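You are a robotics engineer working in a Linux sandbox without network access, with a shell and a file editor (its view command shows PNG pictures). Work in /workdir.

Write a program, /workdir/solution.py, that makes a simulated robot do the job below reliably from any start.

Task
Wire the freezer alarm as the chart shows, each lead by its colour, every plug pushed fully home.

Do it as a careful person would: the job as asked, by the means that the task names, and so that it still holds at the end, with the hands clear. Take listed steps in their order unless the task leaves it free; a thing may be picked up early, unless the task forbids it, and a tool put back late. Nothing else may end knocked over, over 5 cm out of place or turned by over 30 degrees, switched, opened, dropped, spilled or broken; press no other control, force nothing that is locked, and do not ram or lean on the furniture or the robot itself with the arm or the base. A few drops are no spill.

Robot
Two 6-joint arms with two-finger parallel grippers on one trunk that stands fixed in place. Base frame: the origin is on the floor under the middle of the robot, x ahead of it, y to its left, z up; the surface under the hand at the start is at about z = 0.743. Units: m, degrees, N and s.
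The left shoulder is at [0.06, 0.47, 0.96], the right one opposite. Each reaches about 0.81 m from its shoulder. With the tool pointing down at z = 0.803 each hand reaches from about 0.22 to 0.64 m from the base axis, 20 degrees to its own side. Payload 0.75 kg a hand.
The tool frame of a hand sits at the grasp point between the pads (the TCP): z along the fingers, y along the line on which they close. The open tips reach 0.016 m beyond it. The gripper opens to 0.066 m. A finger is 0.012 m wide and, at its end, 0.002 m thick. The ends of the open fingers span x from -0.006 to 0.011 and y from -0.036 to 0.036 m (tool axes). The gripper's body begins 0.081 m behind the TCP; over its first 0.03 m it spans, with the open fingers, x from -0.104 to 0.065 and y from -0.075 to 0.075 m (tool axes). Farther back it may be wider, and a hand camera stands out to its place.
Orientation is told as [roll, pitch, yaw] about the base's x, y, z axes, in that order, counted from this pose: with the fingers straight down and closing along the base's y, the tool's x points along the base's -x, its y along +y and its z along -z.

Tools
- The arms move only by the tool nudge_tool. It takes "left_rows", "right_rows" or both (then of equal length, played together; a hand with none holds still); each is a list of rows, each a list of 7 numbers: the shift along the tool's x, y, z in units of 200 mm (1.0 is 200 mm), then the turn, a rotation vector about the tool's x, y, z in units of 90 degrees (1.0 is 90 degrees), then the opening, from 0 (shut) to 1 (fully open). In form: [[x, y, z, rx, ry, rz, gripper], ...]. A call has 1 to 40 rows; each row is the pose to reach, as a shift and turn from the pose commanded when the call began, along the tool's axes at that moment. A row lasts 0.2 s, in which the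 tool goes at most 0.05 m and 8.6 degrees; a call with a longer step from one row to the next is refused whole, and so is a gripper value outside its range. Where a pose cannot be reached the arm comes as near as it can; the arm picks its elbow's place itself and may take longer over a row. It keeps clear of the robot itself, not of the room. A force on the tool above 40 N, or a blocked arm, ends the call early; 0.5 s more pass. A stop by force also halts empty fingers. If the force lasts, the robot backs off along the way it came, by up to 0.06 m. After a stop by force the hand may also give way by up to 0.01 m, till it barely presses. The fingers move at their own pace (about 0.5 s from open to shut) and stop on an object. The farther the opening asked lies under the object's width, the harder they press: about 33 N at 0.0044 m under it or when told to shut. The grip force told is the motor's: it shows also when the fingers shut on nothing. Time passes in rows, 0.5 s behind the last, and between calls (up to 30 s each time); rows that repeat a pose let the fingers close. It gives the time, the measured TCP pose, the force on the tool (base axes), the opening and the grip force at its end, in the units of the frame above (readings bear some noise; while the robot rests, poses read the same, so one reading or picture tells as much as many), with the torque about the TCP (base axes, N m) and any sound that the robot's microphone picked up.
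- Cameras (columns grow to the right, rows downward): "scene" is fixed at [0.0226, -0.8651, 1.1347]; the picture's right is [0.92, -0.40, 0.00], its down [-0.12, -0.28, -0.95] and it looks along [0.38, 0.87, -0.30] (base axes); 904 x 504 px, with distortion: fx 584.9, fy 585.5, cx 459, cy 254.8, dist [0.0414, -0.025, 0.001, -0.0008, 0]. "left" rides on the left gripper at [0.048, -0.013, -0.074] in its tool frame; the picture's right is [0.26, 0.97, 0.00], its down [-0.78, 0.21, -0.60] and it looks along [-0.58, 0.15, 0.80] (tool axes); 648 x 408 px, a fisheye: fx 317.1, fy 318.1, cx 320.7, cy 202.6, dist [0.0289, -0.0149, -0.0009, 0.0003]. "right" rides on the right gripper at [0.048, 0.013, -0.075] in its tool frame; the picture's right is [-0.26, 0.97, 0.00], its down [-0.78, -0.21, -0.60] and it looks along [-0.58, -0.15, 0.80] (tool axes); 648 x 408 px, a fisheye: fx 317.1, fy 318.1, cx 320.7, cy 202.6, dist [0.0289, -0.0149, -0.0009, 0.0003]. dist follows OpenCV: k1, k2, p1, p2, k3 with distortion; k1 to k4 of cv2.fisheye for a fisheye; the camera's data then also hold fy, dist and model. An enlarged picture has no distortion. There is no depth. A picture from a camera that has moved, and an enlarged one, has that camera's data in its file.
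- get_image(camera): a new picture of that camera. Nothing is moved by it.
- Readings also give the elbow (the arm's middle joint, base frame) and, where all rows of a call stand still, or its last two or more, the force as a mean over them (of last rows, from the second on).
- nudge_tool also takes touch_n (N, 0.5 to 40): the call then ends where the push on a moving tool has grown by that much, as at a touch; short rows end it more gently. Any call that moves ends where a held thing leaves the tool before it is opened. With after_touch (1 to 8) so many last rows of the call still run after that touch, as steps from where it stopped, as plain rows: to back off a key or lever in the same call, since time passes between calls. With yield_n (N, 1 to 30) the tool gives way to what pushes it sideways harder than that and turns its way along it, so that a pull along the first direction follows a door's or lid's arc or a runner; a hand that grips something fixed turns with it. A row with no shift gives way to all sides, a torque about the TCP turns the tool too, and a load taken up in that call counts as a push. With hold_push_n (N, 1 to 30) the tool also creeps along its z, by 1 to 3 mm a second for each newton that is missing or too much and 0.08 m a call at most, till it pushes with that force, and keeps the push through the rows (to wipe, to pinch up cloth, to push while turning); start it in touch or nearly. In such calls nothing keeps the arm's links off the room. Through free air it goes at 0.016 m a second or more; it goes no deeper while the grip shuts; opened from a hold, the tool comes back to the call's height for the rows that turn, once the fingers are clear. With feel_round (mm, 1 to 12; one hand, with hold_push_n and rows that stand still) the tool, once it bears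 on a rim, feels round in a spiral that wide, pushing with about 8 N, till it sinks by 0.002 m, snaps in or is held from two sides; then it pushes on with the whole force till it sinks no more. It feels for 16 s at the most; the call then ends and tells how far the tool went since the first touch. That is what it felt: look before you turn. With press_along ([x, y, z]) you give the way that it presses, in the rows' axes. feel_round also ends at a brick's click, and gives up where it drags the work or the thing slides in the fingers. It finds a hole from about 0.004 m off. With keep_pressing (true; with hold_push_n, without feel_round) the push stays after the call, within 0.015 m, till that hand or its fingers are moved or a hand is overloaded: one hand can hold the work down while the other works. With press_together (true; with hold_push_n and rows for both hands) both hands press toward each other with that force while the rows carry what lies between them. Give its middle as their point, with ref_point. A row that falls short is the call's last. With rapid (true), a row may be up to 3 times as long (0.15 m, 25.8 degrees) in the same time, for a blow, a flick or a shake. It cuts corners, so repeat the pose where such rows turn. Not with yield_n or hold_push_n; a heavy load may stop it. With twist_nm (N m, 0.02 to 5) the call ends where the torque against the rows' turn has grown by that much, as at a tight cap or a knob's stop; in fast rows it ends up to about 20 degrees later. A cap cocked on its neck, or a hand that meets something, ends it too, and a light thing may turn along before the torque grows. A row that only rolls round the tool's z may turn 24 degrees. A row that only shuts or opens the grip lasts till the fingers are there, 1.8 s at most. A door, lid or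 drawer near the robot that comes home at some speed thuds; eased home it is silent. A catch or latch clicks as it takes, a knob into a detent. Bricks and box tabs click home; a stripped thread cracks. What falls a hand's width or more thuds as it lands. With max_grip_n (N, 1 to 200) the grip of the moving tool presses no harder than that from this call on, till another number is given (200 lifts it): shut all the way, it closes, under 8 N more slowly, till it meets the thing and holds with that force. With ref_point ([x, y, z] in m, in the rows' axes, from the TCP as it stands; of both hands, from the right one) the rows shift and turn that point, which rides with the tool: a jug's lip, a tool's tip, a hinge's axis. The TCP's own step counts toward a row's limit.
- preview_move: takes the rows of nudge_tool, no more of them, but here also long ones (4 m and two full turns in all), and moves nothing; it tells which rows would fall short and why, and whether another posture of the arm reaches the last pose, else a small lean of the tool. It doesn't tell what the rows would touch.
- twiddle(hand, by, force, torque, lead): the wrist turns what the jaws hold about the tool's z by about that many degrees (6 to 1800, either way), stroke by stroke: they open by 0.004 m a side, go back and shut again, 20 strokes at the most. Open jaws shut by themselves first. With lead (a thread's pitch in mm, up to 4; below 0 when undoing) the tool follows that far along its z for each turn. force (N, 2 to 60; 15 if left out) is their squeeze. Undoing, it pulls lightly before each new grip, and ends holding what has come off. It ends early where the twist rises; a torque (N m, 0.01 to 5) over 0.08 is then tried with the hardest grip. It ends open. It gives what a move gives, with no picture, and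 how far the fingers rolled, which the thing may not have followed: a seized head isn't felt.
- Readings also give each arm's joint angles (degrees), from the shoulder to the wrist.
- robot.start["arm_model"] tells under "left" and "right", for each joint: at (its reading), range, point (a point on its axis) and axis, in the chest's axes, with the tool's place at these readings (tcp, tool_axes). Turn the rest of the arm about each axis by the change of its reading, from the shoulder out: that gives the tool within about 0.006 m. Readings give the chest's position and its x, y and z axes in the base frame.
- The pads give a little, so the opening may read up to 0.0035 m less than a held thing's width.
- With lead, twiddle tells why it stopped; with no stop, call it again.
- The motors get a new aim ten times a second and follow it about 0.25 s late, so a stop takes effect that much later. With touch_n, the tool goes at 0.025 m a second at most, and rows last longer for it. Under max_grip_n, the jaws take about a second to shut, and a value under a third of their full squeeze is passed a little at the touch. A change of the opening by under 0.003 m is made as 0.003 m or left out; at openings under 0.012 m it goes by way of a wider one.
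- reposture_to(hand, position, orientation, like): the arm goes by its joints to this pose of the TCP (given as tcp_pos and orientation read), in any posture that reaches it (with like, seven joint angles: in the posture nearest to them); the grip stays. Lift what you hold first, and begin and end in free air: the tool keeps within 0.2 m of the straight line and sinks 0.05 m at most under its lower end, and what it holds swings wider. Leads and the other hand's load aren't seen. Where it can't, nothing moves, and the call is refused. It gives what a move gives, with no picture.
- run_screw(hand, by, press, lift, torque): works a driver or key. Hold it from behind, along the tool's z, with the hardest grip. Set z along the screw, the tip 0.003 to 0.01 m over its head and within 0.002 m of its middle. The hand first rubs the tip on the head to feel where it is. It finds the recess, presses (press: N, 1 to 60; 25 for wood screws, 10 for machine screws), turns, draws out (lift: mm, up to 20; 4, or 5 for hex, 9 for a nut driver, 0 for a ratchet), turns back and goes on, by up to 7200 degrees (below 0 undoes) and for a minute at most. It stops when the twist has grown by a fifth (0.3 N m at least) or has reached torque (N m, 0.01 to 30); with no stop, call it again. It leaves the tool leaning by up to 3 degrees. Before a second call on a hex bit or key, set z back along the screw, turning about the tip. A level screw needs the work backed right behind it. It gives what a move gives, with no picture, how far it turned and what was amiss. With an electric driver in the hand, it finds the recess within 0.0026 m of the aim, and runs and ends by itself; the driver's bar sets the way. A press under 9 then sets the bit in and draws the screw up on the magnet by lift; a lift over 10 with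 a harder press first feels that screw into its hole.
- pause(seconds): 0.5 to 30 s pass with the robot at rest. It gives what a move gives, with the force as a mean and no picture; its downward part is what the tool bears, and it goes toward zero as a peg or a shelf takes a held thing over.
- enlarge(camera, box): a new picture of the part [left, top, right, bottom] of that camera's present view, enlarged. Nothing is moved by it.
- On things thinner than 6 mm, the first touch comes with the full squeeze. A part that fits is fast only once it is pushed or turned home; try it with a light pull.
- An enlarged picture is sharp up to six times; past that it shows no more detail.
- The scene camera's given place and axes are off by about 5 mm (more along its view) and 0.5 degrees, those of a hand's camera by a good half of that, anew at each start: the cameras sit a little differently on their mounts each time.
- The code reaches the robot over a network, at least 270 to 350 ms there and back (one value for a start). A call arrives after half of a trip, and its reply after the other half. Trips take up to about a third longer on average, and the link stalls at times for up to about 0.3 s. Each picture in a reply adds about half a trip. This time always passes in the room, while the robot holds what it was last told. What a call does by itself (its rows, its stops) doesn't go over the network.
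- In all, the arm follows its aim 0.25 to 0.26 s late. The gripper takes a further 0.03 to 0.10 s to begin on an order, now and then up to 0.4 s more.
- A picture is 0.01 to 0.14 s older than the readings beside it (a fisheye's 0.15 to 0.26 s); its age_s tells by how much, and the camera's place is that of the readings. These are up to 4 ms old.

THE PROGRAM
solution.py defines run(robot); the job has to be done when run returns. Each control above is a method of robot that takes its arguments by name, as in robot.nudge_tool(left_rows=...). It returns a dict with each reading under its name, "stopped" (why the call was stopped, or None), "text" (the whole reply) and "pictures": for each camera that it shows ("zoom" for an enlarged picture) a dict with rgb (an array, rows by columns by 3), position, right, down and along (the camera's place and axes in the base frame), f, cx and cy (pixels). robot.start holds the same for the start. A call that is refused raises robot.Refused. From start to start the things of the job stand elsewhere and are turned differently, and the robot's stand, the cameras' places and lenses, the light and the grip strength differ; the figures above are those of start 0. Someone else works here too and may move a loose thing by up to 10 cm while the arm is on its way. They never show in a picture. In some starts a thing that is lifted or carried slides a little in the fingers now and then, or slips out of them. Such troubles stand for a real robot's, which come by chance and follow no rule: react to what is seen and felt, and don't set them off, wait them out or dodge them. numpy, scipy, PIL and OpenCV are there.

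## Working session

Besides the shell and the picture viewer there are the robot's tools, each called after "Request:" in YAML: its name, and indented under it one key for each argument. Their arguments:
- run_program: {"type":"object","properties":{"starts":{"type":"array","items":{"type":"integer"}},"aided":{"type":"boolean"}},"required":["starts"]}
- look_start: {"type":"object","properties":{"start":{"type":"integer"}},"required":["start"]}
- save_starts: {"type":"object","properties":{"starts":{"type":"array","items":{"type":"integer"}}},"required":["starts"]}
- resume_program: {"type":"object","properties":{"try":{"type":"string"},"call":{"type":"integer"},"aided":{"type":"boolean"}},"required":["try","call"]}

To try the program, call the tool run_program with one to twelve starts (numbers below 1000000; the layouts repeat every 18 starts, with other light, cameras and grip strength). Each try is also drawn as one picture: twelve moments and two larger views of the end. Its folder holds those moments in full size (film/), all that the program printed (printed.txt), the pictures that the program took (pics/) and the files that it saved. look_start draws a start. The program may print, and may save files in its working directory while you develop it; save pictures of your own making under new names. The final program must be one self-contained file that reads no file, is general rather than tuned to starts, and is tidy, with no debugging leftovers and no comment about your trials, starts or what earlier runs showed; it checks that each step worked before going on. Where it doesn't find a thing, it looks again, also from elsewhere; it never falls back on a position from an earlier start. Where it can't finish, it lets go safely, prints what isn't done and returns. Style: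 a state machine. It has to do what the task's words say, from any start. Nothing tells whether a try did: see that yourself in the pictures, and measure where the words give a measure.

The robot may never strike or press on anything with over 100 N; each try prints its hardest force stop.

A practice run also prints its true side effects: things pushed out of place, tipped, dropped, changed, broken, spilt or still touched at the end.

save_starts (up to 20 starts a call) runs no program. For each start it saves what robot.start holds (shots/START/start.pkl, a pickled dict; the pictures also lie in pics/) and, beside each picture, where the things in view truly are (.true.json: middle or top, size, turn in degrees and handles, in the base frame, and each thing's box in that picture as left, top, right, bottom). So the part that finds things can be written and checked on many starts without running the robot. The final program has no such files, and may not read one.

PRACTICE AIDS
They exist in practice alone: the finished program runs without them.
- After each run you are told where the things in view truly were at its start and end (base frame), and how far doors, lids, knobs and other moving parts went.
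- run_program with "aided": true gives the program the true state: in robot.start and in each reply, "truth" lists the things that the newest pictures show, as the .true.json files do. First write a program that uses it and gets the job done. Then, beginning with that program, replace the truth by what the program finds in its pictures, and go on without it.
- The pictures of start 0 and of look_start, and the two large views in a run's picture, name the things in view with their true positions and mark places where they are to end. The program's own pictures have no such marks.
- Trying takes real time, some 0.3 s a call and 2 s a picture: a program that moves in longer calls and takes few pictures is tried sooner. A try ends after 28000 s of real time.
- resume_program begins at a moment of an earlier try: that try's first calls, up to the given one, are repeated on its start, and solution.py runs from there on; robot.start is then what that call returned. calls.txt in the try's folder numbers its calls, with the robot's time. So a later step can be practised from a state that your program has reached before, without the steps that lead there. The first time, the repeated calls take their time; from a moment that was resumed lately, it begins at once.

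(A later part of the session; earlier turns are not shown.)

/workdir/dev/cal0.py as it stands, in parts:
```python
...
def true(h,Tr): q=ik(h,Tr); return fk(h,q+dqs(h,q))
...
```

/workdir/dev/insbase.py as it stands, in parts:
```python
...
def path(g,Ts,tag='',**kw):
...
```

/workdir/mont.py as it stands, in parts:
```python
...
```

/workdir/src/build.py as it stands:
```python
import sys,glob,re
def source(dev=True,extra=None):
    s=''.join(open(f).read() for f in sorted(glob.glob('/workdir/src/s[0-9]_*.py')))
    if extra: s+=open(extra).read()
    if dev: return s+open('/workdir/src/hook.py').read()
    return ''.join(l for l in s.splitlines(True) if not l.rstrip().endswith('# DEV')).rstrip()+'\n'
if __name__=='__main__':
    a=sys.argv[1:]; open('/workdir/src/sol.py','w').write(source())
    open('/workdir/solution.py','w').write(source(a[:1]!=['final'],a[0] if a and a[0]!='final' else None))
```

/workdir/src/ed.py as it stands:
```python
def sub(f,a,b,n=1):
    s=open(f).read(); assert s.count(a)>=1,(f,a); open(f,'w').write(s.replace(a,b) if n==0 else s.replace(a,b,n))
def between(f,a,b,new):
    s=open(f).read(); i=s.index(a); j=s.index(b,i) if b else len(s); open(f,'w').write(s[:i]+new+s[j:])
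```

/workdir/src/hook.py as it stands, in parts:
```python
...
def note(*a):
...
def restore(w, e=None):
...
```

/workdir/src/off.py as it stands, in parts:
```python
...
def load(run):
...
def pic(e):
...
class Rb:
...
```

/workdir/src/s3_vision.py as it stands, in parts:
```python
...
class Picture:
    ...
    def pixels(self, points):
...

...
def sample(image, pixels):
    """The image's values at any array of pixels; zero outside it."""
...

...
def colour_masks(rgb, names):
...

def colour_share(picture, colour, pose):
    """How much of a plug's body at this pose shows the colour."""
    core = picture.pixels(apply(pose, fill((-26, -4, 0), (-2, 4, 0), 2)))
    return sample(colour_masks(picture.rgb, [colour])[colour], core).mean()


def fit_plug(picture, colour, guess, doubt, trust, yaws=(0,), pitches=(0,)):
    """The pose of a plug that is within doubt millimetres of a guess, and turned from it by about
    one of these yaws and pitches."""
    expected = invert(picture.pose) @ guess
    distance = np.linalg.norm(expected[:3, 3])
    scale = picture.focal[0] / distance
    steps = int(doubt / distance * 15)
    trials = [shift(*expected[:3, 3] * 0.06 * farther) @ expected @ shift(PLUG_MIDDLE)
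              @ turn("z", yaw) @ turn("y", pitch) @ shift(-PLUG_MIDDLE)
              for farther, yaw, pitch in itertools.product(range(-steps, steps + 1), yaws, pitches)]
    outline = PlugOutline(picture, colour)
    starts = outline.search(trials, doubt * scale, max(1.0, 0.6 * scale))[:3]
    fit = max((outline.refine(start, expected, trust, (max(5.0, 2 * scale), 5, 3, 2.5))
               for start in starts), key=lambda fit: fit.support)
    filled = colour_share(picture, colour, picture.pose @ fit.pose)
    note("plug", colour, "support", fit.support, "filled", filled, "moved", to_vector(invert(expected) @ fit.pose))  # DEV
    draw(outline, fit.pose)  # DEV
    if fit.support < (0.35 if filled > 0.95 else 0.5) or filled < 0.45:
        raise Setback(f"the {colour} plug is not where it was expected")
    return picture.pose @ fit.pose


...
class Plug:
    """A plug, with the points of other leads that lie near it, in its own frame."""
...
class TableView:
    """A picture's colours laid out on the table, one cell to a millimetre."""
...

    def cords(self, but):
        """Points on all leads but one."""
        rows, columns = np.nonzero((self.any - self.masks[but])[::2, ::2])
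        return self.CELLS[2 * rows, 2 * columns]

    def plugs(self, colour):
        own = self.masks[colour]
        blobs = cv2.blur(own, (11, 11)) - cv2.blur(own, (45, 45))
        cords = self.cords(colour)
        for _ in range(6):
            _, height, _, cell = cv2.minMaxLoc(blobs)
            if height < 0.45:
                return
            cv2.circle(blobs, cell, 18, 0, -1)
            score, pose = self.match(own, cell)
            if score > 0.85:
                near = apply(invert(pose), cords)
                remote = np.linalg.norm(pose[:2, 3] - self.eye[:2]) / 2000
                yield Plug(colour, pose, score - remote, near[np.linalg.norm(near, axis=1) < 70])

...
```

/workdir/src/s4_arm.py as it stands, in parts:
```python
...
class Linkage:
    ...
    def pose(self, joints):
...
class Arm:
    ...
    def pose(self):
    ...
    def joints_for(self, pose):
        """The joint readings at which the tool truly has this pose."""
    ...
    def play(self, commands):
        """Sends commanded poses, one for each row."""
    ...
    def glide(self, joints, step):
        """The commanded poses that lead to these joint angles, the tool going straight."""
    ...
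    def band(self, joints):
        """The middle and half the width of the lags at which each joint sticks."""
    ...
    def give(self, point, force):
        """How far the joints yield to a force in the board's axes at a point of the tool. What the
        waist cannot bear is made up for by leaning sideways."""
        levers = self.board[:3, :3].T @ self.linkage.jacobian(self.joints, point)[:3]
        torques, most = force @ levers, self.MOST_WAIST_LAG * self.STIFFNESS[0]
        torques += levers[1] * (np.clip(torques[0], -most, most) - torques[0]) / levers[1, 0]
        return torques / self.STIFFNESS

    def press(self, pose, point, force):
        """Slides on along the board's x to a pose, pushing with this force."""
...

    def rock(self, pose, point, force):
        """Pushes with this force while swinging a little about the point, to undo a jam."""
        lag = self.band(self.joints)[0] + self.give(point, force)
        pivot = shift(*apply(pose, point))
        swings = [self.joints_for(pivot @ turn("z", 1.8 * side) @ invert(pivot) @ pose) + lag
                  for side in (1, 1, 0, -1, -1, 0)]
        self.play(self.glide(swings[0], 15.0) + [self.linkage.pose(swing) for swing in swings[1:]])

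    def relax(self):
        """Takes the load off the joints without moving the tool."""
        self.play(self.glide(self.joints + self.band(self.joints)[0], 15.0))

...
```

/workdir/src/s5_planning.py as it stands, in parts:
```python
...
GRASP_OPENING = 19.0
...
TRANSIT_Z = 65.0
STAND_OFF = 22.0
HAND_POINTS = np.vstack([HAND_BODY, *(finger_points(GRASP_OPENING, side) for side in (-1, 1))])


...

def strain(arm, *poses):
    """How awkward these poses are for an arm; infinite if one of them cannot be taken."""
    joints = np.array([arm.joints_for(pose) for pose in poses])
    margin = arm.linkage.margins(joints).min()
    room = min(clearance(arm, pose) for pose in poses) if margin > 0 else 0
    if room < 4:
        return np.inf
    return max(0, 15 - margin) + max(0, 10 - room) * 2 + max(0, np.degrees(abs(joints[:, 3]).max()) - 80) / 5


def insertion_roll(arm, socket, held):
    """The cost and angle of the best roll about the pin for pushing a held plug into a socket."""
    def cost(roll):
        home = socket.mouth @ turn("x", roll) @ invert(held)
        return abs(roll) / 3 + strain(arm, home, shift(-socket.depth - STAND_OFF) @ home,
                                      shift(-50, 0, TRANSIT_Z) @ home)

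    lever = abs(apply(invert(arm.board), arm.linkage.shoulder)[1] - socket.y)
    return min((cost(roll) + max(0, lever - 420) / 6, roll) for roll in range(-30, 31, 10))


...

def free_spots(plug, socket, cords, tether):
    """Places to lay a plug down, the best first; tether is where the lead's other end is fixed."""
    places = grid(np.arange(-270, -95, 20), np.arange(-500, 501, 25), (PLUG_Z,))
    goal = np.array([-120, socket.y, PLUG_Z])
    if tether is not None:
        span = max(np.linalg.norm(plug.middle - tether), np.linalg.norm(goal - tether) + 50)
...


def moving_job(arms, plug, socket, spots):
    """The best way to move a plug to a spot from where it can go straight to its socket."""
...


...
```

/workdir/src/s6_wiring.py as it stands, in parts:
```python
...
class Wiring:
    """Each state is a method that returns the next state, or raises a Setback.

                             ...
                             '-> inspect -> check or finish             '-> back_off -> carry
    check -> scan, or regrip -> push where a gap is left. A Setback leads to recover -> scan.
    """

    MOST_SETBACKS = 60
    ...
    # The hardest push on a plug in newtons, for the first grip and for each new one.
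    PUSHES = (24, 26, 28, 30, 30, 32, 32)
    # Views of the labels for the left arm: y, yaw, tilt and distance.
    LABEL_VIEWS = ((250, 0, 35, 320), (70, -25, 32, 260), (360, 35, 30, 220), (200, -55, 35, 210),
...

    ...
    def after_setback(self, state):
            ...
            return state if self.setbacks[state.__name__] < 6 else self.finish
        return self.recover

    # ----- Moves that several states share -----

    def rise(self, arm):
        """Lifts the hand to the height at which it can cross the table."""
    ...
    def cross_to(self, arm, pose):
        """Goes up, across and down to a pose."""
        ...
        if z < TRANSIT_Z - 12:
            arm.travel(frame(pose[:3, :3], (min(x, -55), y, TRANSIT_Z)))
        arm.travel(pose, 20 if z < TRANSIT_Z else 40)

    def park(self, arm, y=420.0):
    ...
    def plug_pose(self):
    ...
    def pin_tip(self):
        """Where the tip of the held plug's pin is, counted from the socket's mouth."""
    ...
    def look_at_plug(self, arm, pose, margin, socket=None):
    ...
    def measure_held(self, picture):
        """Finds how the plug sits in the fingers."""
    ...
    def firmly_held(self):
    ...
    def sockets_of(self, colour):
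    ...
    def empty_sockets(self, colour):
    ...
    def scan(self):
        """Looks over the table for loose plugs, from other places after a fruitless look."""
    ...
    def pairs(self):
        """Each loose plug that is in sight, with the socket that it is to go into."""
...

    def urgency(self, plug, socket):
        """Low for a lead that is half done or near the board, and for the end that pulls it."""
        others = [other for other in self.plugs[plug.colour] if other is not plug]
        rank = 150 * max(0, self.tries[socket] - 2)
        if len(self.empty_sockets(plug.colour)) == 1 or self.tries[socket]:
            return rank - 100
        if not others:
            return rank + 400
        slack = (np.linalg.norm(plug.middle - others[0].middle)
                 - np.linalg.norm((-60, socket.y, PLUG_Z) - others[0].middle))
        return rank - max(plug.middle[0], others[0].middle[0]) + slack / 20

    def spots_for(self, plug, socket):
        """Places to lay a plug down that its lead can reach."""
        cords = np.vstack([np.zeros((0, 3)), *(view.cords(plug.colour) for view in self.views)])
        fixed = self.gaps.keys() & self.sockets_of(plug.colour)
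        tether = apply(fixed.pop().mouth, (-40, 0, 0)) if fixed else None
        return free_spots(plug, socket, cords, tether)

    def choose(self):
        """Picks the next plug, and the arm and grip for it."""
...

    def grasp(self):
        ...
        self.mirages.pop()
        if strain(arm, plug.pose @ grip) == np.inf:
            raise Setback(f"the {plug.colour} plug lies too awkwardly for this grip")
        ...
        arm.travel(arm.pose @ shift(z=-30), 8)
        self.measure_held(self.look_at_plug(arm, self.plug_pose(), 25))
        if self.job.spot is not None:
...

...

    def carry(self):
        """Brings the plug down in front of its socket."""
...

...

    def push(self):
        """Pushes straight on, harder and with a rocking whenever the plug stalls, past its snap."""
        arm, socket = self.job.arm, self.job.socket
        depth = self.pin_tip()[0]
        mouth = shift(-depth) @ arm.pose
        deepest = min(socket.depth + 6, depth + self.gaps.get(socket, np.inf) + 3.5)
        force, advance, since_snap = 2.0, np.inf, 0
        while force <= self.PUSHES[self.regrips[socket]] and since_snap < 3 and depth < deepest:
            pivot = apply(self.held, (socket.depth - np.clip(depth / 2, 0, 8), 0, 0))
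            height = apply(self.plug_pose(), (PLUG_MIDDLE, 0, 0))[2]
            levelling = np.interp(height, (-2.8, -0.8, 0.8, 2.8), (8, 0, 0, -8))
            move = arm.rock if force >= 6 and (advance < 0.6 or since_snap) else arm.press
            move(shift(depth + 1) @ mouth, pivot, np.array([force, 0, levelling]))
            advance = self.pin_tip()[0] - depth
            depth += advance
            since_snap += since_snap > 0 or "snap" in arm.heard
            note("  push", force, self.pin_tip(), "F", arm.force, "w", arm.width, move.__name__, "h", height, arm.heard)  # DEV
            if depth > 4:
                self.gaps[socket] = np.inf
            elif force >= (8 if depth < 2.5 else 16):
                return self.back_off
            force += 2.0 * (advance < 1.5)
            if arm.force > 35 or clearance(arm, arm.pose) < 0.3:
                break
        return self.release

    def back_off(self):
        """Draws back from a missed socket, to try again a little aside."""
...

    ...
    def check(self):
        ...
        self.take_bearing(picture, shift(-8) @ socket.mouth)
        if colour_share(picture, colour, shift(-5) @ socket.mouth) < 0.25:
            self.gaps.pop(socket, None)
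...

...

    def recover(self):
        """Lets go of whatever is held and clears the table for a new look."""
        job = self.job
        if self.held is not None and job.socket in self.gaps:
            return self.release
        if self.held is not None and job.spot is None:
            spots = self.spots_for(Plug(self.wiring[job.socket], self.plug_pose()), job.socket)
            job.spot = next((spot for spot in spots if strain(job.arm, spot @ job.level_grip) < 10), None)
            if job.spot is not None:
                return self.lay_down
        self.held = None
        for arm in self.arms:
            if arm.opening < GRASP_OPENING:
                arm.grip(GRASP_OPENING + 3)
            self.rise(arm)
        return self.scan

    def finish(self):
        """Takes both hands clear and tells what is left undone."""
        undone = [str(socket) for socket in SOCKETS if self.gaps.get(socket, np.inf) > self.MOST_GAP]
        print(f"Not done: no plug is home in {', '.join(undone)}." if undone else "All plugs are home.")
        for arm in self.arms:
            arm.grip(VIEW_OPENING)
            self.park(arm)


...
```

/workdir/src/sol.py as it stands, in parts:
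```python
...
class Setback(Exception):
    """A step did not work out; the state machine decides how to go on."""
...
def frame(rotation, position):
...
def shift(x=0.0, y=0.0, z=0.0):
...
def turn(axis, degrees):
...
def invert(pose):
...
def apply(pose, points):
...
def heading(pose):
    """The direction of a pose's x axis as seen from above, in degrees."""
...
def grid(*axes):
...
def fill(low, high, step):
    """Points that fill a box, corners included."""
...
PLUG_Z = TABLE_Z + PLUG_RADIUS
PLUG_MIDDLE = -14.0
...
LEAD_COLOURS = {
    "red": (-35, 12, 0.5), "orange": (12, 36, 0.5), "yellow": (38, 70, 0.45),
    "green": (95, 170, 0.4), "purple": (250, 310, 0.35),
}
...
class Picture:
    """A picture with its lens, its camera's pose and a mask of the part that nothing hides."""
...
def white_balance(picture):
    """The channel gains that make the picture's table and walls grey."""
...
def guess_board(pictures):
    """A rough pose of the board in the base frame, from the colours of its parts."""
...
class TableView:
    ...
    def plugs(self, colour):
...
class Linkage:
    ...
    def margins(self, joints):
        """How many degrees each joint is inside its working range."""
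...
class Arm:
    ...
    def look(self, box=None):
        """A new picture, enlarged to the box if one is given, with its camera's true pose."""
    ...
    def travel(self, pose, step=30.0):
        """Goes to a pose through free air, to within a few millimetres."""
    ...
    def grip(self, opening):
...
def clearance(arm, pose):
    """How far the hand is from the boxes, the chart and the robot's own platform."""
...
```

View /workdir/tmp/a.png

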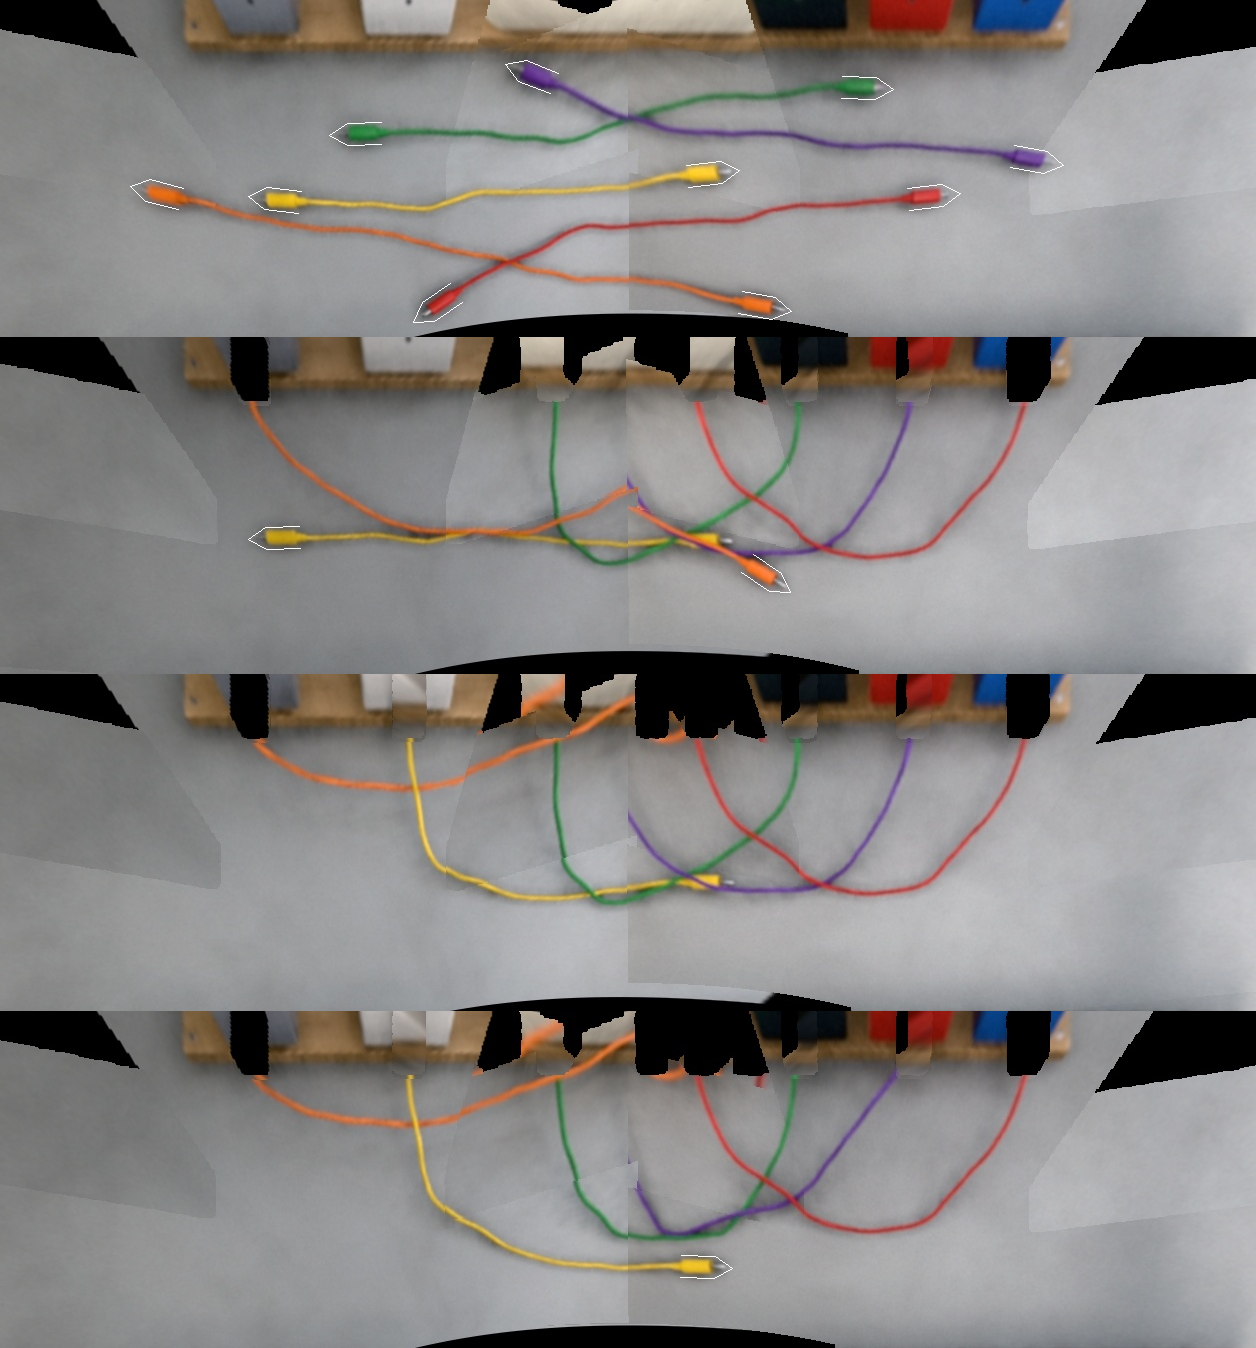

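```bash
cd /workdir/src; mkdir -p ../bak/v2; cp s[0-9]_*.py hook.py ../bak/v2/; cat > /tmp/p1.py <<'EOF'
from ed import *
between('s4_arm.py','    def rock(','    def relax(','''    def rock(self, pose, point, force, axis, degrees):
        """Pushes with this force while swinging a little about the point, to undo a jam."""
        middle, width = self.band(self.joints)
        lag, pivot = middle + self.give(point, force), shift(*apply(pose, point))
        one, rest, other = (
            self.joints_for(pivot @ turn(axis, side * degrees) @ invert(pivot) @ pose) + lag
            for side in (1, 0, -1))
        way = np.clip(3 * (one - rest), -width, width)
        swings = one + way, rest - way, other - way, other - way, rest + way
        self.play(self.glide(swings[0], 15.0) + [self.linkage.pose(swing) for swing in swings])

''')
sub('s4_arm.py','''        """How far the joints yield to a force in the board's axes at a point of the tool. What the
        waist cannot bear is made up for by leaning sideways."""''','''        """How far the joints yield to a push along the board's x at a point of the tool. What the
        waist cannot bear is made up for by leaning sideways."""''')
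sub('s4_arm.py','torques, most = force @ levers,','torques, most = force * levers[0],')
between('s6_wiring.py','    def push(','    def back_off(','''    def push(self):
        """Pushes straight on with a slight rocking, harder whenever the plug stalls, past its snap."""
        arm, socket = self.job.arm, self.job.socket
        depth = self.pin_tip()[0]
        mouth = shift(-depth) @ arm.pose
        deepest = min(socket.depth + 6, depth + self.gaps.get(socket, np.inf) + 3.5)
        force, since_snap, rockings = 2.0, 0, itertools.cycle(self.ROCKINGS)
        while force <= self.PUSHES[self.regrips[socket]] and since_snap < 4 and depth < deepest:
            pivot = apply(self.held, (socket.depth - np.clip(depth / 2, 0, 8), 0, 0))
            if force < 6:
                arm.press(shift(depth + 1) @ mouth, pivot, force)
            else:
                arm.rock(shift(depth + 1) @ mouth, pivot, force, *next(rockings))
            advance = self.pin_tip()[0] - depth
            depth += advance
            since_snap += since_snap > 0 or "snap" in arm.heard
            note("  push", force, self.pin_tip(), "F", arm.force, "w", arm.width, arm.heard)  # DEV
            if depth > 4:
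                self.gaps[socket] = np.inf
            elif force >= (8 if depth < 2.5 else 14):
                return self.back_off
            if arm.force > 35 or clearance(arm, arm.pose) < 0.3:
                break
            force += 2.0 if force < 10 else 1.0 * (advance < 1.0)
        return self.release

''')
sub('s6_wiring.py','''    PUSHES = (24, 26, 28, 30, 30, 32, 32)
''','''    PUSHES = (23, 25, 27, 28, 29, 30, 30)
    ROCKINGS = (("z", 1.8), ("y", 2.0), ("z", 3.0), ("x", 5.0))
''')
between('s3_vision.py','def colour_share(','def fit_plug(','''def colour_shares(picture, colour, pose):
    """How much of a plug's body at this pose shows its colour, and how much that of other leads."""
    core = picture.pixels(apply(pose, fill((-26, -4, 0), (-2, 4, 0), 1)))
    masks = colour_masks(sample(picture.rgb, core[None]), LEAD_COLOURS)
    return masks.pop(colour).mean(), sum(masks.values()).mean()


''')
sub('s3_vision.py','filled = colour_share(picture','filled, crossed = colour_shares(picture')
sub('s3_vision.py','"filled", filled,','"filled", filled, crossed,')
sub('s3_vision.py','or filled < 0.45:','or filled < max(0.3, 0.45 - crossed):')
sub('s6_wiring.py','colour_share(picture, colour, shift(-5) @ socket.mouth) < 0.25','colour_shares(picture, colour, shift(-5) @ socket.mouth)[0] < 0.25')
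EOF
cp /tmp/p1.py p1.py; python3 p1.py; rm p1.py; python3 build.py
cat > t17.py <<'EOF'
from off import *
import io,contextlib
res=[]
for d in sorted(glob.glob('/workdir/runs/02[568]_*')):
    try: L,P=load(os.path.basename(d))
    except Exception as ex: print(d,'no log'); continue
    w=Wiring(Rb(L)); S=[e for e in L if e['kind']=='state']; out=[]
    for a,e in zip(S,S[1:]):
        if a['state']=='grasp' and e['call'] in P:
            restore(w,e)
            if w.held is None: continue
            p=pic(P[e['call']]); c=w.wiring[w.job.socket]
            f,x=colour_shares(p,c,w.plug_pose()); out.append(f"{e['call']}{c[0]}:{f:.2f}/{x:.2f}")
    print(os.path.basename(d),*out)
EOF
python3 t17.py
```

```text
/workdir/runs/025_start0 no log
/workdir/runs/025_start14 no log
/workdir/runs/025_start17 no log
/workdir/runs/025_start6 no log
026_start1 67p:0.93/0.00 153p:1.00/0.00 209g:1.00/0.00 265g:0.93/0.00 317y:1.00/0.00 390y:1.00/0.00 441r:0.88/0.00 513r:1.00/0.00 565o:0.92/0.00 615o:1.00/0.00
026_start2 62p:0.99/0.00 138p:1.00/0.00 175p:1.00/0.00 251y:1.00/0.00 304y:0.91/0.00 358r:0.94/0.00 412r:1.00/0.00 466g:1.00/0.00 543g:0.88/0.00 598o:1.00/0.00 653o:1.00/0.00
026_start3 67r:0.98/0.00 135r:1.00/0.00 185y:1.00/0.00 213y:1.00/0.00 266y:1.00/0.00 317p:0.96/0.00 390p:0.99/0.00 443o:1.00/0.00 480o:1.00/0.00 531o:1.00/0.00 584g:1.00/0.00 639g:0.80/0.00
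026_start4 67p:1.00/0.00 119p:1.00/0.00 172r:0.94/0.00 223r:1.00/0.00 272o:1.00/0.00 350o:1.00/0.00 427g:1.00/0.00 484g:1.00/0.00 555y:1.00/0.00 638y:1.00/0.00
026_start5 67p:0.96/0.00 144p:1.00/0.00 218y:1.00/0.00 298y:1.00/0.00 325y:1.00/0.00 376r:0.93/0.00 425r:1.00/0.00 452r:1.00/0.00 503g:1.00/0.00 553g:0.87/0.00 606o:1.00/0.00 680o:0.93/0.00
026_start6 67p:1.00/0.00 94p:1.00/0.00 171p:0.91/0.00 249g:1.00/0.00 276g:0.83/0.00 329g:1.00/0.00 380r:0.85/0.00 429r:1.00/0.00 483o:1.00/0.00 538o:1.00/0.00 614y:1.00/0.00 686y:0.70/0.24 710y:0.99/0.00
028_start1 67p:0.92/0.00 119p:1.00/0.00 174g:1.00/0.00 211g:1.00/0.00
028_start2 62p:1.00/0.00 120p:1.00/0.00 202y:1.00/0.00
028_start3 67r:0.97/0.00 121r:1.00/0.00 170y:1.00/0.00 198y:1.00/0.00 249y:1.00/0.00
028_start5 67p:0.95/0.00 152p:1.00/0.00 205y:1.00/0.00
028_start6 67p:1.00/0.00 94p:1.00/0.00 149p:0.88/0.00 196g:0.83/0.00 233y:0.89/0.00
```

```bash
cd /workdir/src; cat > p1.py <<'EOF'
from ed import *
sub('s3_vision.py','''    def cords(self, but):
        """Points on all leads but one."""
        rows, columns = np.nonzero((self.any - self.masks[but])[::2, ::2])
        return self.CELLS[2 * rows, 2 * columns]
''','''    def lead(self, colour):
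        """Points on the lead of this colour."""
        return self.CELLS[::2, ::2][self.masks[colour][::2, ::2] > 0]
''')
sub('s3_vision.py','cords = self.cords(colour)','cords = np.vstack([self.lead(other) for other in self.masks if other != colour])')
between('s5_planning.py','def strain(','def insertion_roll(','''def strain(arm, *poses, slack=0.0):
    """How awkward these poses are for an arm; infinite if one of them cannot be taken."""
    joints = np.array([arm.joints_for(pose) for pose in poses])
    margin = arm.linkage.margins(joints).min()
    room = min(clearance(arm, pose) for pose in poses) if margin > -slack else 0
    if room < 4 - slack:
        return np.inf
    twist = np.degrees(abs(joints[:, 3]).max())
    return max(0, 15 - margin) + 2 * max(0, 10 - room) + max(0, twist - 80) / 5


''')
between('s5_planning.py','def free_spots(','def moving_job(','''def span(points, sockets):
    """The length of cord that it takes to reach each point from plugs in all these sockets."""
    ends = np.reshape([(-40, socket.y, 0) for socket in sockets], (-1, 3))
    return np.linalg.norm(points[..., None, :] - ends, axis=-1).sum(-1)


def free_spots(plug, socket, leads, ends):
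    """Poses in which to lay a plug down, the best first. They strain neither its own lead nor one
    that it may catch; leads holds the points on each lead, and ends the sockets that it is in."""
    places = grid(np.arange(-270, -95, 20), np.arange(-500, 501, 25), (PLUG_Z,))
    goal = np.array([-120, socket.y, PLUG_Z])
    costs = (np.linalg.norm(places - plug.middle, axis=1)
             + 0.5 * np.linalg.norm(places - goal, axis=1))
    for colour, points in leads.items():
        reach = span(plug.middle, ends[colour]) + 10
        if colour == plug.colour:
            reach = max(reach, span(goal, ends[colour]) + 50)
        else:
            cord = KDTree(points)
            costs += 12 * np.maximum(0, 32 - cord.query(places)[0])
            if cord.query(plug.middle)[0] > 25:
                continue
        costs[span(places, ends[colour]) > reach] = np.inf
    spots = sorted((cost + 0.8 * abs(yaw - heading(plug.pose)), index, yaw)
                   for index, cost in enumerate(costs) for yaw in range(-90, 91, 30))
    return [shift(*places[index]) @ turn("z", yaw) @ shift(-PLUG_MIDDLE)
            for cost, index, yaw in spots if cost < np.inf]


''')
between('s6_wiring.py','    def spots_for(','    def choose(','''    def spots_for(self, plug, socket):
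        leads = {colour: np.vstack([view.lead(colour) for view in self.views])
                 for colour in LEAD_COLOURS}
        ends = {colour: self.gaps.keys() & self.sockets_of(colour) for colour in LEAD_COLOURS}
        return free_spots(plug, socket, leads, ends)

''')
sub('s6_wiring.py','if strain(arm, plug.pose @ grip) == np.inf:','if strain(arm, plug.pose @ grip, slack=2) == np.inf:')
between('s6_wiring.py','        self.measure_held(self.look_at_plug(arm, self.plug_pose(), 25))','    def carry(','''        picture = self.look_at_plug(arm, self.plug_pose(), 25)
        self.measure_held(picture)
        if self.job.spot is not None:
            return self.lay_down
        if not self.firmly_held():
            raise Setback(f"the {plug.colour} plug sits badly in the fingers")
        _, crossed = colour_shares(picture, plug.colour, self.plug_pose())
        if crossed > 0.06 and self.tries[self.job.socket] < self.MOST_TRIES - 2:
            raise Setback(f"another lead has come along with the {plug.colour} plug")
        return self.carry

    def lay_down(self):
        """Lays the held plug on its spot on the table."""
        self.set_down(self.job.spot @ self.job.level_grip)
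        return self.scan

    def put_back(self):
        """Lays the held plug where it was taken from."""
        if self.held is not None and self.job.plug is not None:
            self.set_down(self.job.plug.pose @ self.job.grip)
        return self.let_go

''')
between('s6_wiring.py','    def recover(','    def finish(','''    def recover(self):
        """Finds a safe way to let go of a plug that is still held."""
        job = self.job
        if self.held is None:
            return self.let_go
        if job.socket in self.gaps:
            return self.release
        plug = job.plug or Plug(self.wiring[job.socket], self.plug_pose())
        for job.spot in self.spots_for(plug, job.socket):
            if strain(job.arm, job.spot @ job.level_grip) < 10:
                return self.lay_down
        return self.put_back

    def let_go(self):
        """Opens and lifts both hands for a new look."""
        self.held = None
        for arm in self.arms:
            if arm.opening < GRASP_OPENING:
                arm.grip(GRASP_OPENING + 3)
            self.rise(arm)
        return self.scan

''')
sub('s6_wiring.py','''        return self.recover

    # ----- Moves''','''        return {self.lay_down: self.put_back, self.put_back: self.let_go}.get(state, self.recover)

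    # ----- Moves''')
sub('s6_wiring.py','''            arm.travel(frame(pose[:3, :3], (min(x, -55), y, TRANSIT_Z)))
        arm.travel(pose, 20 if z < TRANSIT_Z else 40)
''','''            above = frame(pose[:3, :3], (min(x, -55), y, TRANSIT_Z))
            arm.travel(above, 30 if self.held is None else 20)
        arm.travel(pose, 20 if z < TRANSIT_Z else 40)

    def set_down(self, pose):
        arm = self.job.arm
        self.cross_to(arm, shift(z=15) @ pose)
        arm.travel(shift(z=3) @ pose, 6)
        arm.grip(GRASP_OPENING + 3)
        self.held = None
        arm.travel(arm.pose @ shift(z=-35), 10)
''')
sub('s6_wiring.py','''    check -> scan, or regrip -> push where a gap is left. A Setback leads to recover -> scan.
''','''    check -> scan, or regrip -> push where a gap is left.
    A Setback leads to recover, and from there by release, lay_down, put_back or let_go to scan.
''')
EOF
python3 p1.py; rm p1.py; python3 build.py
cat > t18.py <<'EOF'
from off import *
L,P=load('026_start6'); w=Wiring(Rb(L))
def views(call):
    vs=[]
    for c in [c for c in sorted(P) if c<=call and P[c]['args'].get('box') is None][-4:]:
        p=pic(P[c]); vs.append(TableView(p))
    return vs
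for call,name in ((686,'recover'),(67,'recover')):
    e=[e for e in L if e['kind']=='state' and e['call']==call and e['state']==name][0]; restore(w,e); w.views=views(call)
    t=time.time(); print(w.recover().__name__, w.job.spot[:3,3], heading(w.job.spot), time.time()-t)
    print([(int(s[0,3]),int(s[1,3]),int(heading(s))) for s in w.spots_for(w.job.plug,w.job.socket)[:12]])
print(KDTree(np.zeros((0,3))).query(np.zeros((2,3))), span(np.zeros((2,3)),[]), span(np.zeros(3),[]))
EOF
python3 t18.py
```

```text
lay_down [-110.    11.   -38.5] -90.0 0.018299579620361328
[(-110, -89, -90), (-110, 11, -90), (-103, -87, -59), (-103, 12, -59), (-97, -82, -29), (-97, 18, -29), (-96, -75, 0), (-96, 25, 0), (-97, -68, 29), (-97, 32, 29), (-103, -62, 59), (-103, 37, 59)]
lay_down [-96.    0.  -38.5] 0.0 0.06368064880371094
[(-103, 12, 59), (-110, 14, 90), (-103, -12, 59), (-97, 6, 29), (-110, -11, 90), (-97, -18, 29), (-96, 0, 0), (-123, 212, 59), (-96, -25, 0), (-97, -6, -29), (-130, 214, 90), (-117, 207, 29)]
(array([inf, inf]), array([0, 0])) [0. 0.] 0.0
```

```bash
cd /workdir; ls shots | tr '\n' ' '; ls shots/3 shots/3/pics; python3 - <<'EOF'
import json,glob
t=json.load(open(glob.glob('/workdir/shots/3/pics/*scene*.true.json')[0]))
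print(type(t), len(t)); 
for x in (t if isinstance(t,list) else t.items()): print(str(x)[:230])
EOF
D=runs; python3 mont.py tmp/a.png 2 700 $(for s in 1 2 3 4 5 6; do ls runs/026_start$s/fit_*_map.jpg | tail -1; done)
```

```text
0 1 10 11 12 13 14 15 16 17 2 3 4 5 6 7 8 9 shots/3:
pics
start.pkl

shots/3/pics:
000_left.json
000_left.png
000_left.true.json
000_right.json
000_right.png
000_right.true.json
000_scene.json
000_scene.png
000_scene.true.json
<class 'dict'> 2
('time_s', 0.0)
('things', [{'name': 'green lead', 'centre': [0.289, -0.074, 0.745], 'corners': [[0.271, 0.155, 0.749], [0.271, 0.155, 0.749], [0.308, -0.303, 0.749], [0.308, -0.303, 0.749]], 'top_z': 0.749, 'box': [352, 296, 453, 433]}, {'name':
```

View /workdir/tmp/a.png

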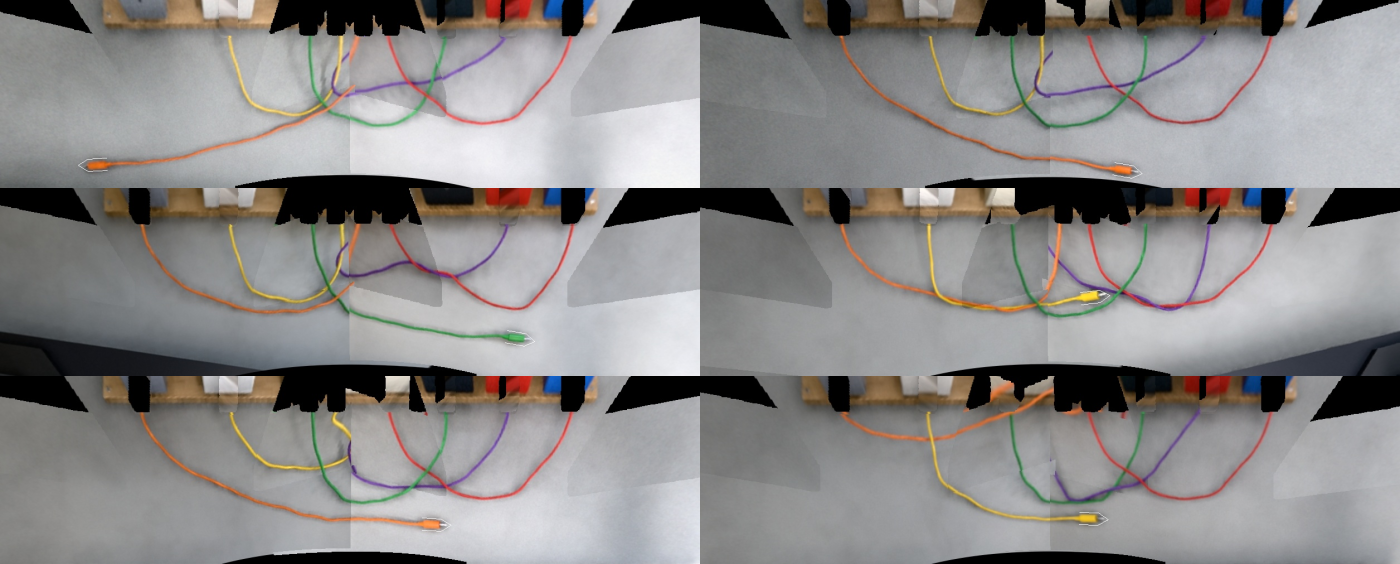

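```bash
cd /workdir/src; cat t2.py | head -30; python3 - <<'EOF'
import json,glob
t=json.load(open(glob.glob('/workdir/shots/3/pics/*scene*.true.json')[0]))
for x in t['things']: print({k:v for k,v in x.items() if k not in('box','corners')})
EOF
```

```text
import sol
from sol import *
import pickle,sys
sys.path.insert(0,'/workdir')
from mont import mont
sol._OUT[0]='../tmp/o'
D=[]
for s in range(6):
    L=pickle.load(open(f'../runs/013_start{s}/log.pkl','rb'))
    for e in L:
        if e['kind']=='enlarge': d=e['reply']['pictures']['zoom']
        if e['kind']=='picture':
            sol._CALLS[0]+=1
            p=Picture(d,e['gains'])
            try: m=fit_fingers(p,e['mount'],e['width'])
            except Setback as x: print(x); continue
            D.append((s,e['arm'],p,e['mount'],e['width'],m))
keys=sorted({d[:2] for d in D})
def shape(v): w,t,g,x0,y0,y4,x4,z1=v; return np.array(((x0,y0,0),(w,t,z1),(w,g,16),(-w,g,16),(-x4,y4,0)))
v=np.r_[5.1,1.2,0,10.6,8,1.4,10.6,16,np.concatenate([to_vector(invert(d[3])@d[5]) for k in keys for d in [[d for d in D if d[:2]==k][0]]])]
def segd(P,A):
    best=None
    for a,b in zip(A,A[1:]):
        u=b-a; t=np.clip((P-a)@u/(u@u),0,1); d=P-a-t[:,None]*u; dd=np.linalg.norm(d,axis=1)*np.sign(u[0]*d[:,1]-u[1]*d[:,0])
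        best=dd if best is None else np.where(abs(dd)<abs(best),dd,best)
    return best
for it in range(3):
    sol.FINGER_END=shape(v[:8]); T=[]
    for s,n,p,m0,w,m in D:
        k=keys.index((s,n)); m=m0@from_vector(v[8+6*k:14+6*k]); pts,tg,_,_=FingerOutline(p,w).locate(invert(m),(8,4,2)[it]); T.append((pts[:,1]>0,tg))
{'name': 'green lead', 'centre': [0.289, -0.074, 0.745], 'top_z': 0.749}
{'name': 'green plug', 'centre': [0.269, 0.179, 0.749], 'size': [0.013, 0.013, 0.052], 'yaw': 5.0, 'tilt': 90, 'foot_top_z': [0.741, 0.756]}
{'name': 'green plug', 'centre': [0.31, -0.327, 0.749], 'size': [0.013, 0.013, 0.052], 'yaw': -175.0, 'tilt': 90, 'foot_top_z': [0.741, 0.756]}
{'name': 'yellow lead', 'centre': [0.412, 0.181, 0.745], 'top_z': 0.749}
{'name': 'yellow plug', 'centre': [0.363, 0.389, 0.749], 'size': [0.013, 0.013, 0.052], 'yaw': 13.0, 'tilt': 90, 'foot_top_z': [0.742, 0.755]}
{'name': 'yellow plug', 'centre': [0.46, -0.028, 0.749], 'size': [0.013, 0.013, 0.052], 'yaw': -167.0, 'tilt': 90, 'foot_top_z': [0.742, 0.755]}
{'name': 'purple lead', 'centre': [0.402, -0.042, 0.746], 'top_z': 0.749}
{'name': 'purple plug', 'centre': [0.363, 0.206, 0.749], 'size': [0.013, 0.013, 0.052], 'yaw': 15.0, 'tilt': 90, 'foot_top_z': [0.741, 0.756]}
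{'name': 'purple plug', 'centre': [0.429, -0.292, 0.749], 'size': [0.013, 0.013, 0.052], 'yaw': -165.0, 'tilt': 90, 'foot_top_z': [0.741, 0.756]}
{'name': 'orange lead', 'centre': [0.253, 0.134, 0.745], 'top_z': 0.749}
{'name': 'orange plug', 'centre': [0.245, 0.438, 0.749], 'size': [0.013, 0.013, 0.052], 'yaw': 1.0, 'tilt': 90, 'foot_top_z': [0.742, 0.755]}
{'name': 'orange plug', 'centre': [0.26, -0.17, 0.749], 'size': [0.013, 0.013, 0.052], 'yaw': -179.0, 'tilt': 90, 'foot_top_z': [0.742, 0.755]}
{'name': 'red lead', 'centre': [0.408, -0.049, 0.745], 'top_z': 0.749}
{'name': 'red plug', 'centre': [0.319, 0.185, 0.749], 'size': [0.013, 0.013, 0.048], 'yaw': 10.0, 'tilt': 90, 'foot_top_z': [0.741, 0.756]}
{'name': 'red plug', 'centre': [0.491, -0.285, 0.749], 'size': [0.013, 0.013, 0.048], 'yaw': -166.0, 'tilt': 90, 'foot_top_z': [0.741, 0.756]}
```

```bash
cd /workdir/src; grep -l "shots" *.py ../dev/*.py 2>/dev/null | head; grep -h -B2 -A12 "shots" t*.py mk_t.py | head -70
```

```text
t1.py
t14.py
../dev/m13.py
../dev/q1.py
ch=pickle.load(open('../tmp/charts.pkl','rb'))
for s in range(18):
    st=pickle.load(open(f'../shots/{s}/start.pkl','rb')); d=st['pictures']['scene']; g=white_balance(Picture(d)); t=time.time()
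    B=guess_board([Picture(d,g)]); print(s,g,round(time.time()-t,1),(np.array(ch[s][0])*1000-apply(turn('z',ch[s][1]+90),(278,0,0)),ch[s][1]+90) if s in ch else '')
--
import json
d='/workdir/runs/025_start6/'
st=pickle.load(open('/workdir/shots/6/start.pkl','rb'))
class R: start=st
arm=Arm(R,'left'); mount=from_vector(np.array([-1.09,-3.78,4.34,0.1,0.02,-0.19]))@arm.mount
print(mount[:3,3])
calls=[int(l.split()[0]) for l in open(d+'calls.txt') if 'enlarge' in l]
files=sorted(glob.glob(d+'pics/*_zoom.png'),key=lambda f:int(os.path.basename(f).split('_')[0]))
F=dict(zip(calls,files))
def get(c):
    j=json.load(open(F[c][:-3]+'json')); j['rgb']=cv2.imread(F[c])[...,::-1]; p=Picture(j); p.pose=mount; return p
if __name__=='__main__':
  out=[]
  for c,w in ((282,11.5),(832,28),(14,36),(629,28)):
    p=get(c); print(c,p.size,p.focal)
```

```bash
cd /workdir/src; cat > t19.py <<'EOF'
from off import *
import json
sol.note=lambda *a:None
if not os.path.exists('../tmp/lay.pkl'):
    lay={}
    for s in range(18):
        st=pickle.load(open(f'../shots/{s}/start.pkl','rb')); ps=[Picture(d,white_balance(Picture(d))) for d in st['pictures'].values()]
        B=guess_board(ps); seen={}
        for f in glob.glob(f'../shots/{s}/pics/*.true.json'):
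            for x in json.load(open(f))['things']:
                if x['name'].endswith('plug'): seen[tuple(x['centre'])]=(x['name'].split()[0],apply(invert(B),np.array(x['centre'])*1000),x['yaw']+90-heading(B))
        lay[s]=(B,list(seen.values()))
    pickle.dump(lay,open('../tmp/lay.pkl','wb'))
lay=pickle.load(open('../tmp/lay.pkl','rb'))
W=dict(green=(90,-180),yellow=(220,45),purple=(0,-280),orange=(360,-45),red=(-90,-380))
def dist(c,p):
    a=np.linspace(0,np.pi,60); arc=np.c_[-20-160*np.sin(a),np.interp(np.cos(a),(-1,1),W[c])]
    return np.linalg.norm(arc-p[:2],axis=1).min()
for s,(B,ps) in lay.items():
    line=f'{s:2d} n{len(ps)} '
    for wt in (0,250):
        left=set(W); order=''; bad=[]
        while left:
            risk=lambda c:sum(np.exp(-(dist(c,p)/45)**2) for k,p,_ in ps if k in left and k!=c)
            c=min(left,key=lambda c:wt*risk(c)-max(p[0] for k,p,_ in ps if k==c))
            left.remove(c); order+=c[0]; bad+=[f'{c[0]}>{k[0]}({p[0]:.0f})' for k,p,_ in ps if k in left and dist(c,p)<30]
        line+=f' {order} {" ".join(bad):50s}|'
    print(line)
EOF
python3 t19.py
```

```text
 0 n10  rpyog p>y(-131) y>g(-184) o>g(-184)                     | rpgyo p>y(-131)                                         |
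 1 n10  pgyro p>y(-138)                                         | grypo                                                   |
 2 n10  pyrgo y>g(-178) y>r(-150)                               | prygo r>y(-133) y>g(-178)                               |
 3 n10  yrpog y>p(-96) y>r(-142) o>g(-193)                      | rgypo y>p(-96)                                          |
 4 n10  pryog p>y(-138) r>o(-186)                               | ypgro y>r(-168) r>o(-186)                               |
 5 n10  pyrgo                                                   | pyrgo                                                   |
 6 n10  pgyor p>y(-149) g>y(-149)                               | ypgor                                                   |
 7 n10  pgyro p>r(-152)                                         | grpyo                                                   |
 8 n10  pgryo p>g(-94) g>y(-125) g>r(-91) r>y(-125)             | oprgy p>g(-94) r>y(-125) g>y(-125)                      |
 9 n10  poyrg p>o(-105) o>y(-128)                               | ryopg                                                   |
10 n10  ypgro y>p(-88) p>r(-177)                                | ygorp y>p(-88)                                          |
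11 n10  rpygo r>y(-113) y>g(-203)                               | prygo r>y(-113) y>g(-203)                               |
12 n10  pyrog y>r(-177) r>o(-120)                               | pryog r>o(-120)                                         |
13 n10  pryog                                                   | rpygo                                                   |
14 n10  rpoyg r>y(-115) o>y(-179)                               | prygo r>y(-115)                                         |
15 n10  pgyor p>g(-129) p>y(-145)                               | roygp g>p(-86)                                          |
16 n10  yrpog y>p(-104) p>o(-191)                               | yropg y>p(-104)                                         |
17 n10  pyorg p>r(-168) y>g(-175) o>g(-175) o>r(-152)           | gyrpo y>p(-34)                                          |
```

```bash
cd /workdir/src; cat > p1.py <<'EOF'
from ed import *
sub('s5_planning.py','''def span(points''','''def cover_risk(sockets, plugs):
    """How likely a lead's loop between two sockets is to come to rest on these loose plugs."""
    angles = np.linspace(0, np.pi, 60)
    loop = np.c_[-20 - LOOP_DEPTH * np.sin(angles),
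                 np.interp(np.cos(angles), (-1, 1), [socket.y for socket in sockets])]
    return sum(np.exp(-(np.linalg.norm(loop - plug.middle[:2], axis=1).min() / 45) ** 2)
               * np.interp(plug.middle[0], (-120, -60), (1, 3)) for plug in plugs)


def span(points''')
sub('s5_planning.py','STAND_OFF = 22.0\n','STAND_OFF = 22.0\nLOOP_DEPTH = 160.0\n')
between('s6_wiring.py','    def urgency(','    def spots_for(','''    def urgency(self, plug, socket):
        """Low for a lead that is half done, or lies near the board and will not cover other plugs,
        and for the end that pulls it along."""
        others = [other for other in self.plugs[plug.colour] if other is not plug]
        rank = 150 * max(0, self.tries[socket] - 2)
        if len(self.empty_sockets(plug.colour)) == 1 or self.tries[socket]:
            return rank - 100
        if not others:
            return rank + 800
        slack = (np.linalg.norm(plug.middle - others[0].middle)
                 - np.linalg.norm((-60, socket.y, PLUG_Z) - others[0].middle))
        foreign = [other for other, _ in self.pairs() if other.colour != plug.colour]
        return (rank - max(plug.middle[0], others[0].middle[0]) + slack / 20
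                + 170 * cover_risk(self.sockets_of(plug.colour), foreign))

''')
EOF
python3 p1.py; rm p1.py; python3 build.py; sed -i 's/for wt in (0,250)/for wt in (170,)/; s/np.exp(-(dist(c,p)\/45)\*\*2) for/np.exp(-(dist(c,p)\/45)**2)*np.interp(p[0],(-120,-60),(1,3)) for/' t19.py; python3 t19.py | sed 's/  */ /g'
cat > t20.py <<'EOF'
from off import *
L,P=load('026_start6'); w=Wiring(Rb(L))
def views(call): return [TableView(pic(P[c])) for c in [c for c in sorted(P) if c<=call and P[c]['args'].get('box') is None][-4:]]
for call,name in ((55,'choose'),(237,'choose')):
    e=[e for e in L if e['kind']=='state' and e['call']==call and e['state']==name][0]; restore(w,e); w.views=views(call)
    print([len(list(v.plugs('green'))) for v in w.views])
    t=time.time(); print(w.choose().__name__, time.time()-t)
EOF
python3 t20.py
```

```text
 0 n10 rpgyo p>y(-131) |
 1 n10 gpyro p>y(-138) |
 2 n10 prygo r>y(-133) y>g(-178) |
 3 n10 rgypo y>p(-96) |
 4 n10 ypgro y>r(-168) r>o(-186) |
 5 n10 pyrgo |
 6 n10 roypg |
 7 n10 grpyo |
 8 n10 oprgy p>g(-94) r>y(-125) g>y(-125) |
 9 n10 rpyog p>o(-105) |
10 n10 gyopr y>p(-88) p>r(-177) |
11 n10 prygo r>y(-113) y>g(-203) |
12 n10 pryog r>o(-120) |
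13 n10 rpyog |
14 n10 pryog r>y(-115) |
15 n10 roypg p>g(-129) |
16 n10 rypog y>p(-104) p>o(-191) |
17 n10 grpyo |
[2, 4, 2, 4]
#55 JOB red [-157.5 -298.5] -84.00 -> the BATTERY box right tilt 30.00 roll 0.00 along -13.48 cost 9.03 
grasp 0.08957934379577637
[2, 4, 2, 4]
#237 JOB green [ -48.5 -232.5] -92.00 -> the BLACK FREEZER box right tilt 0.00 roll 10.00 along -14.00 cost 41.67 SPOT [-110. -214.] -90
grasp 0.20279455184936523
```

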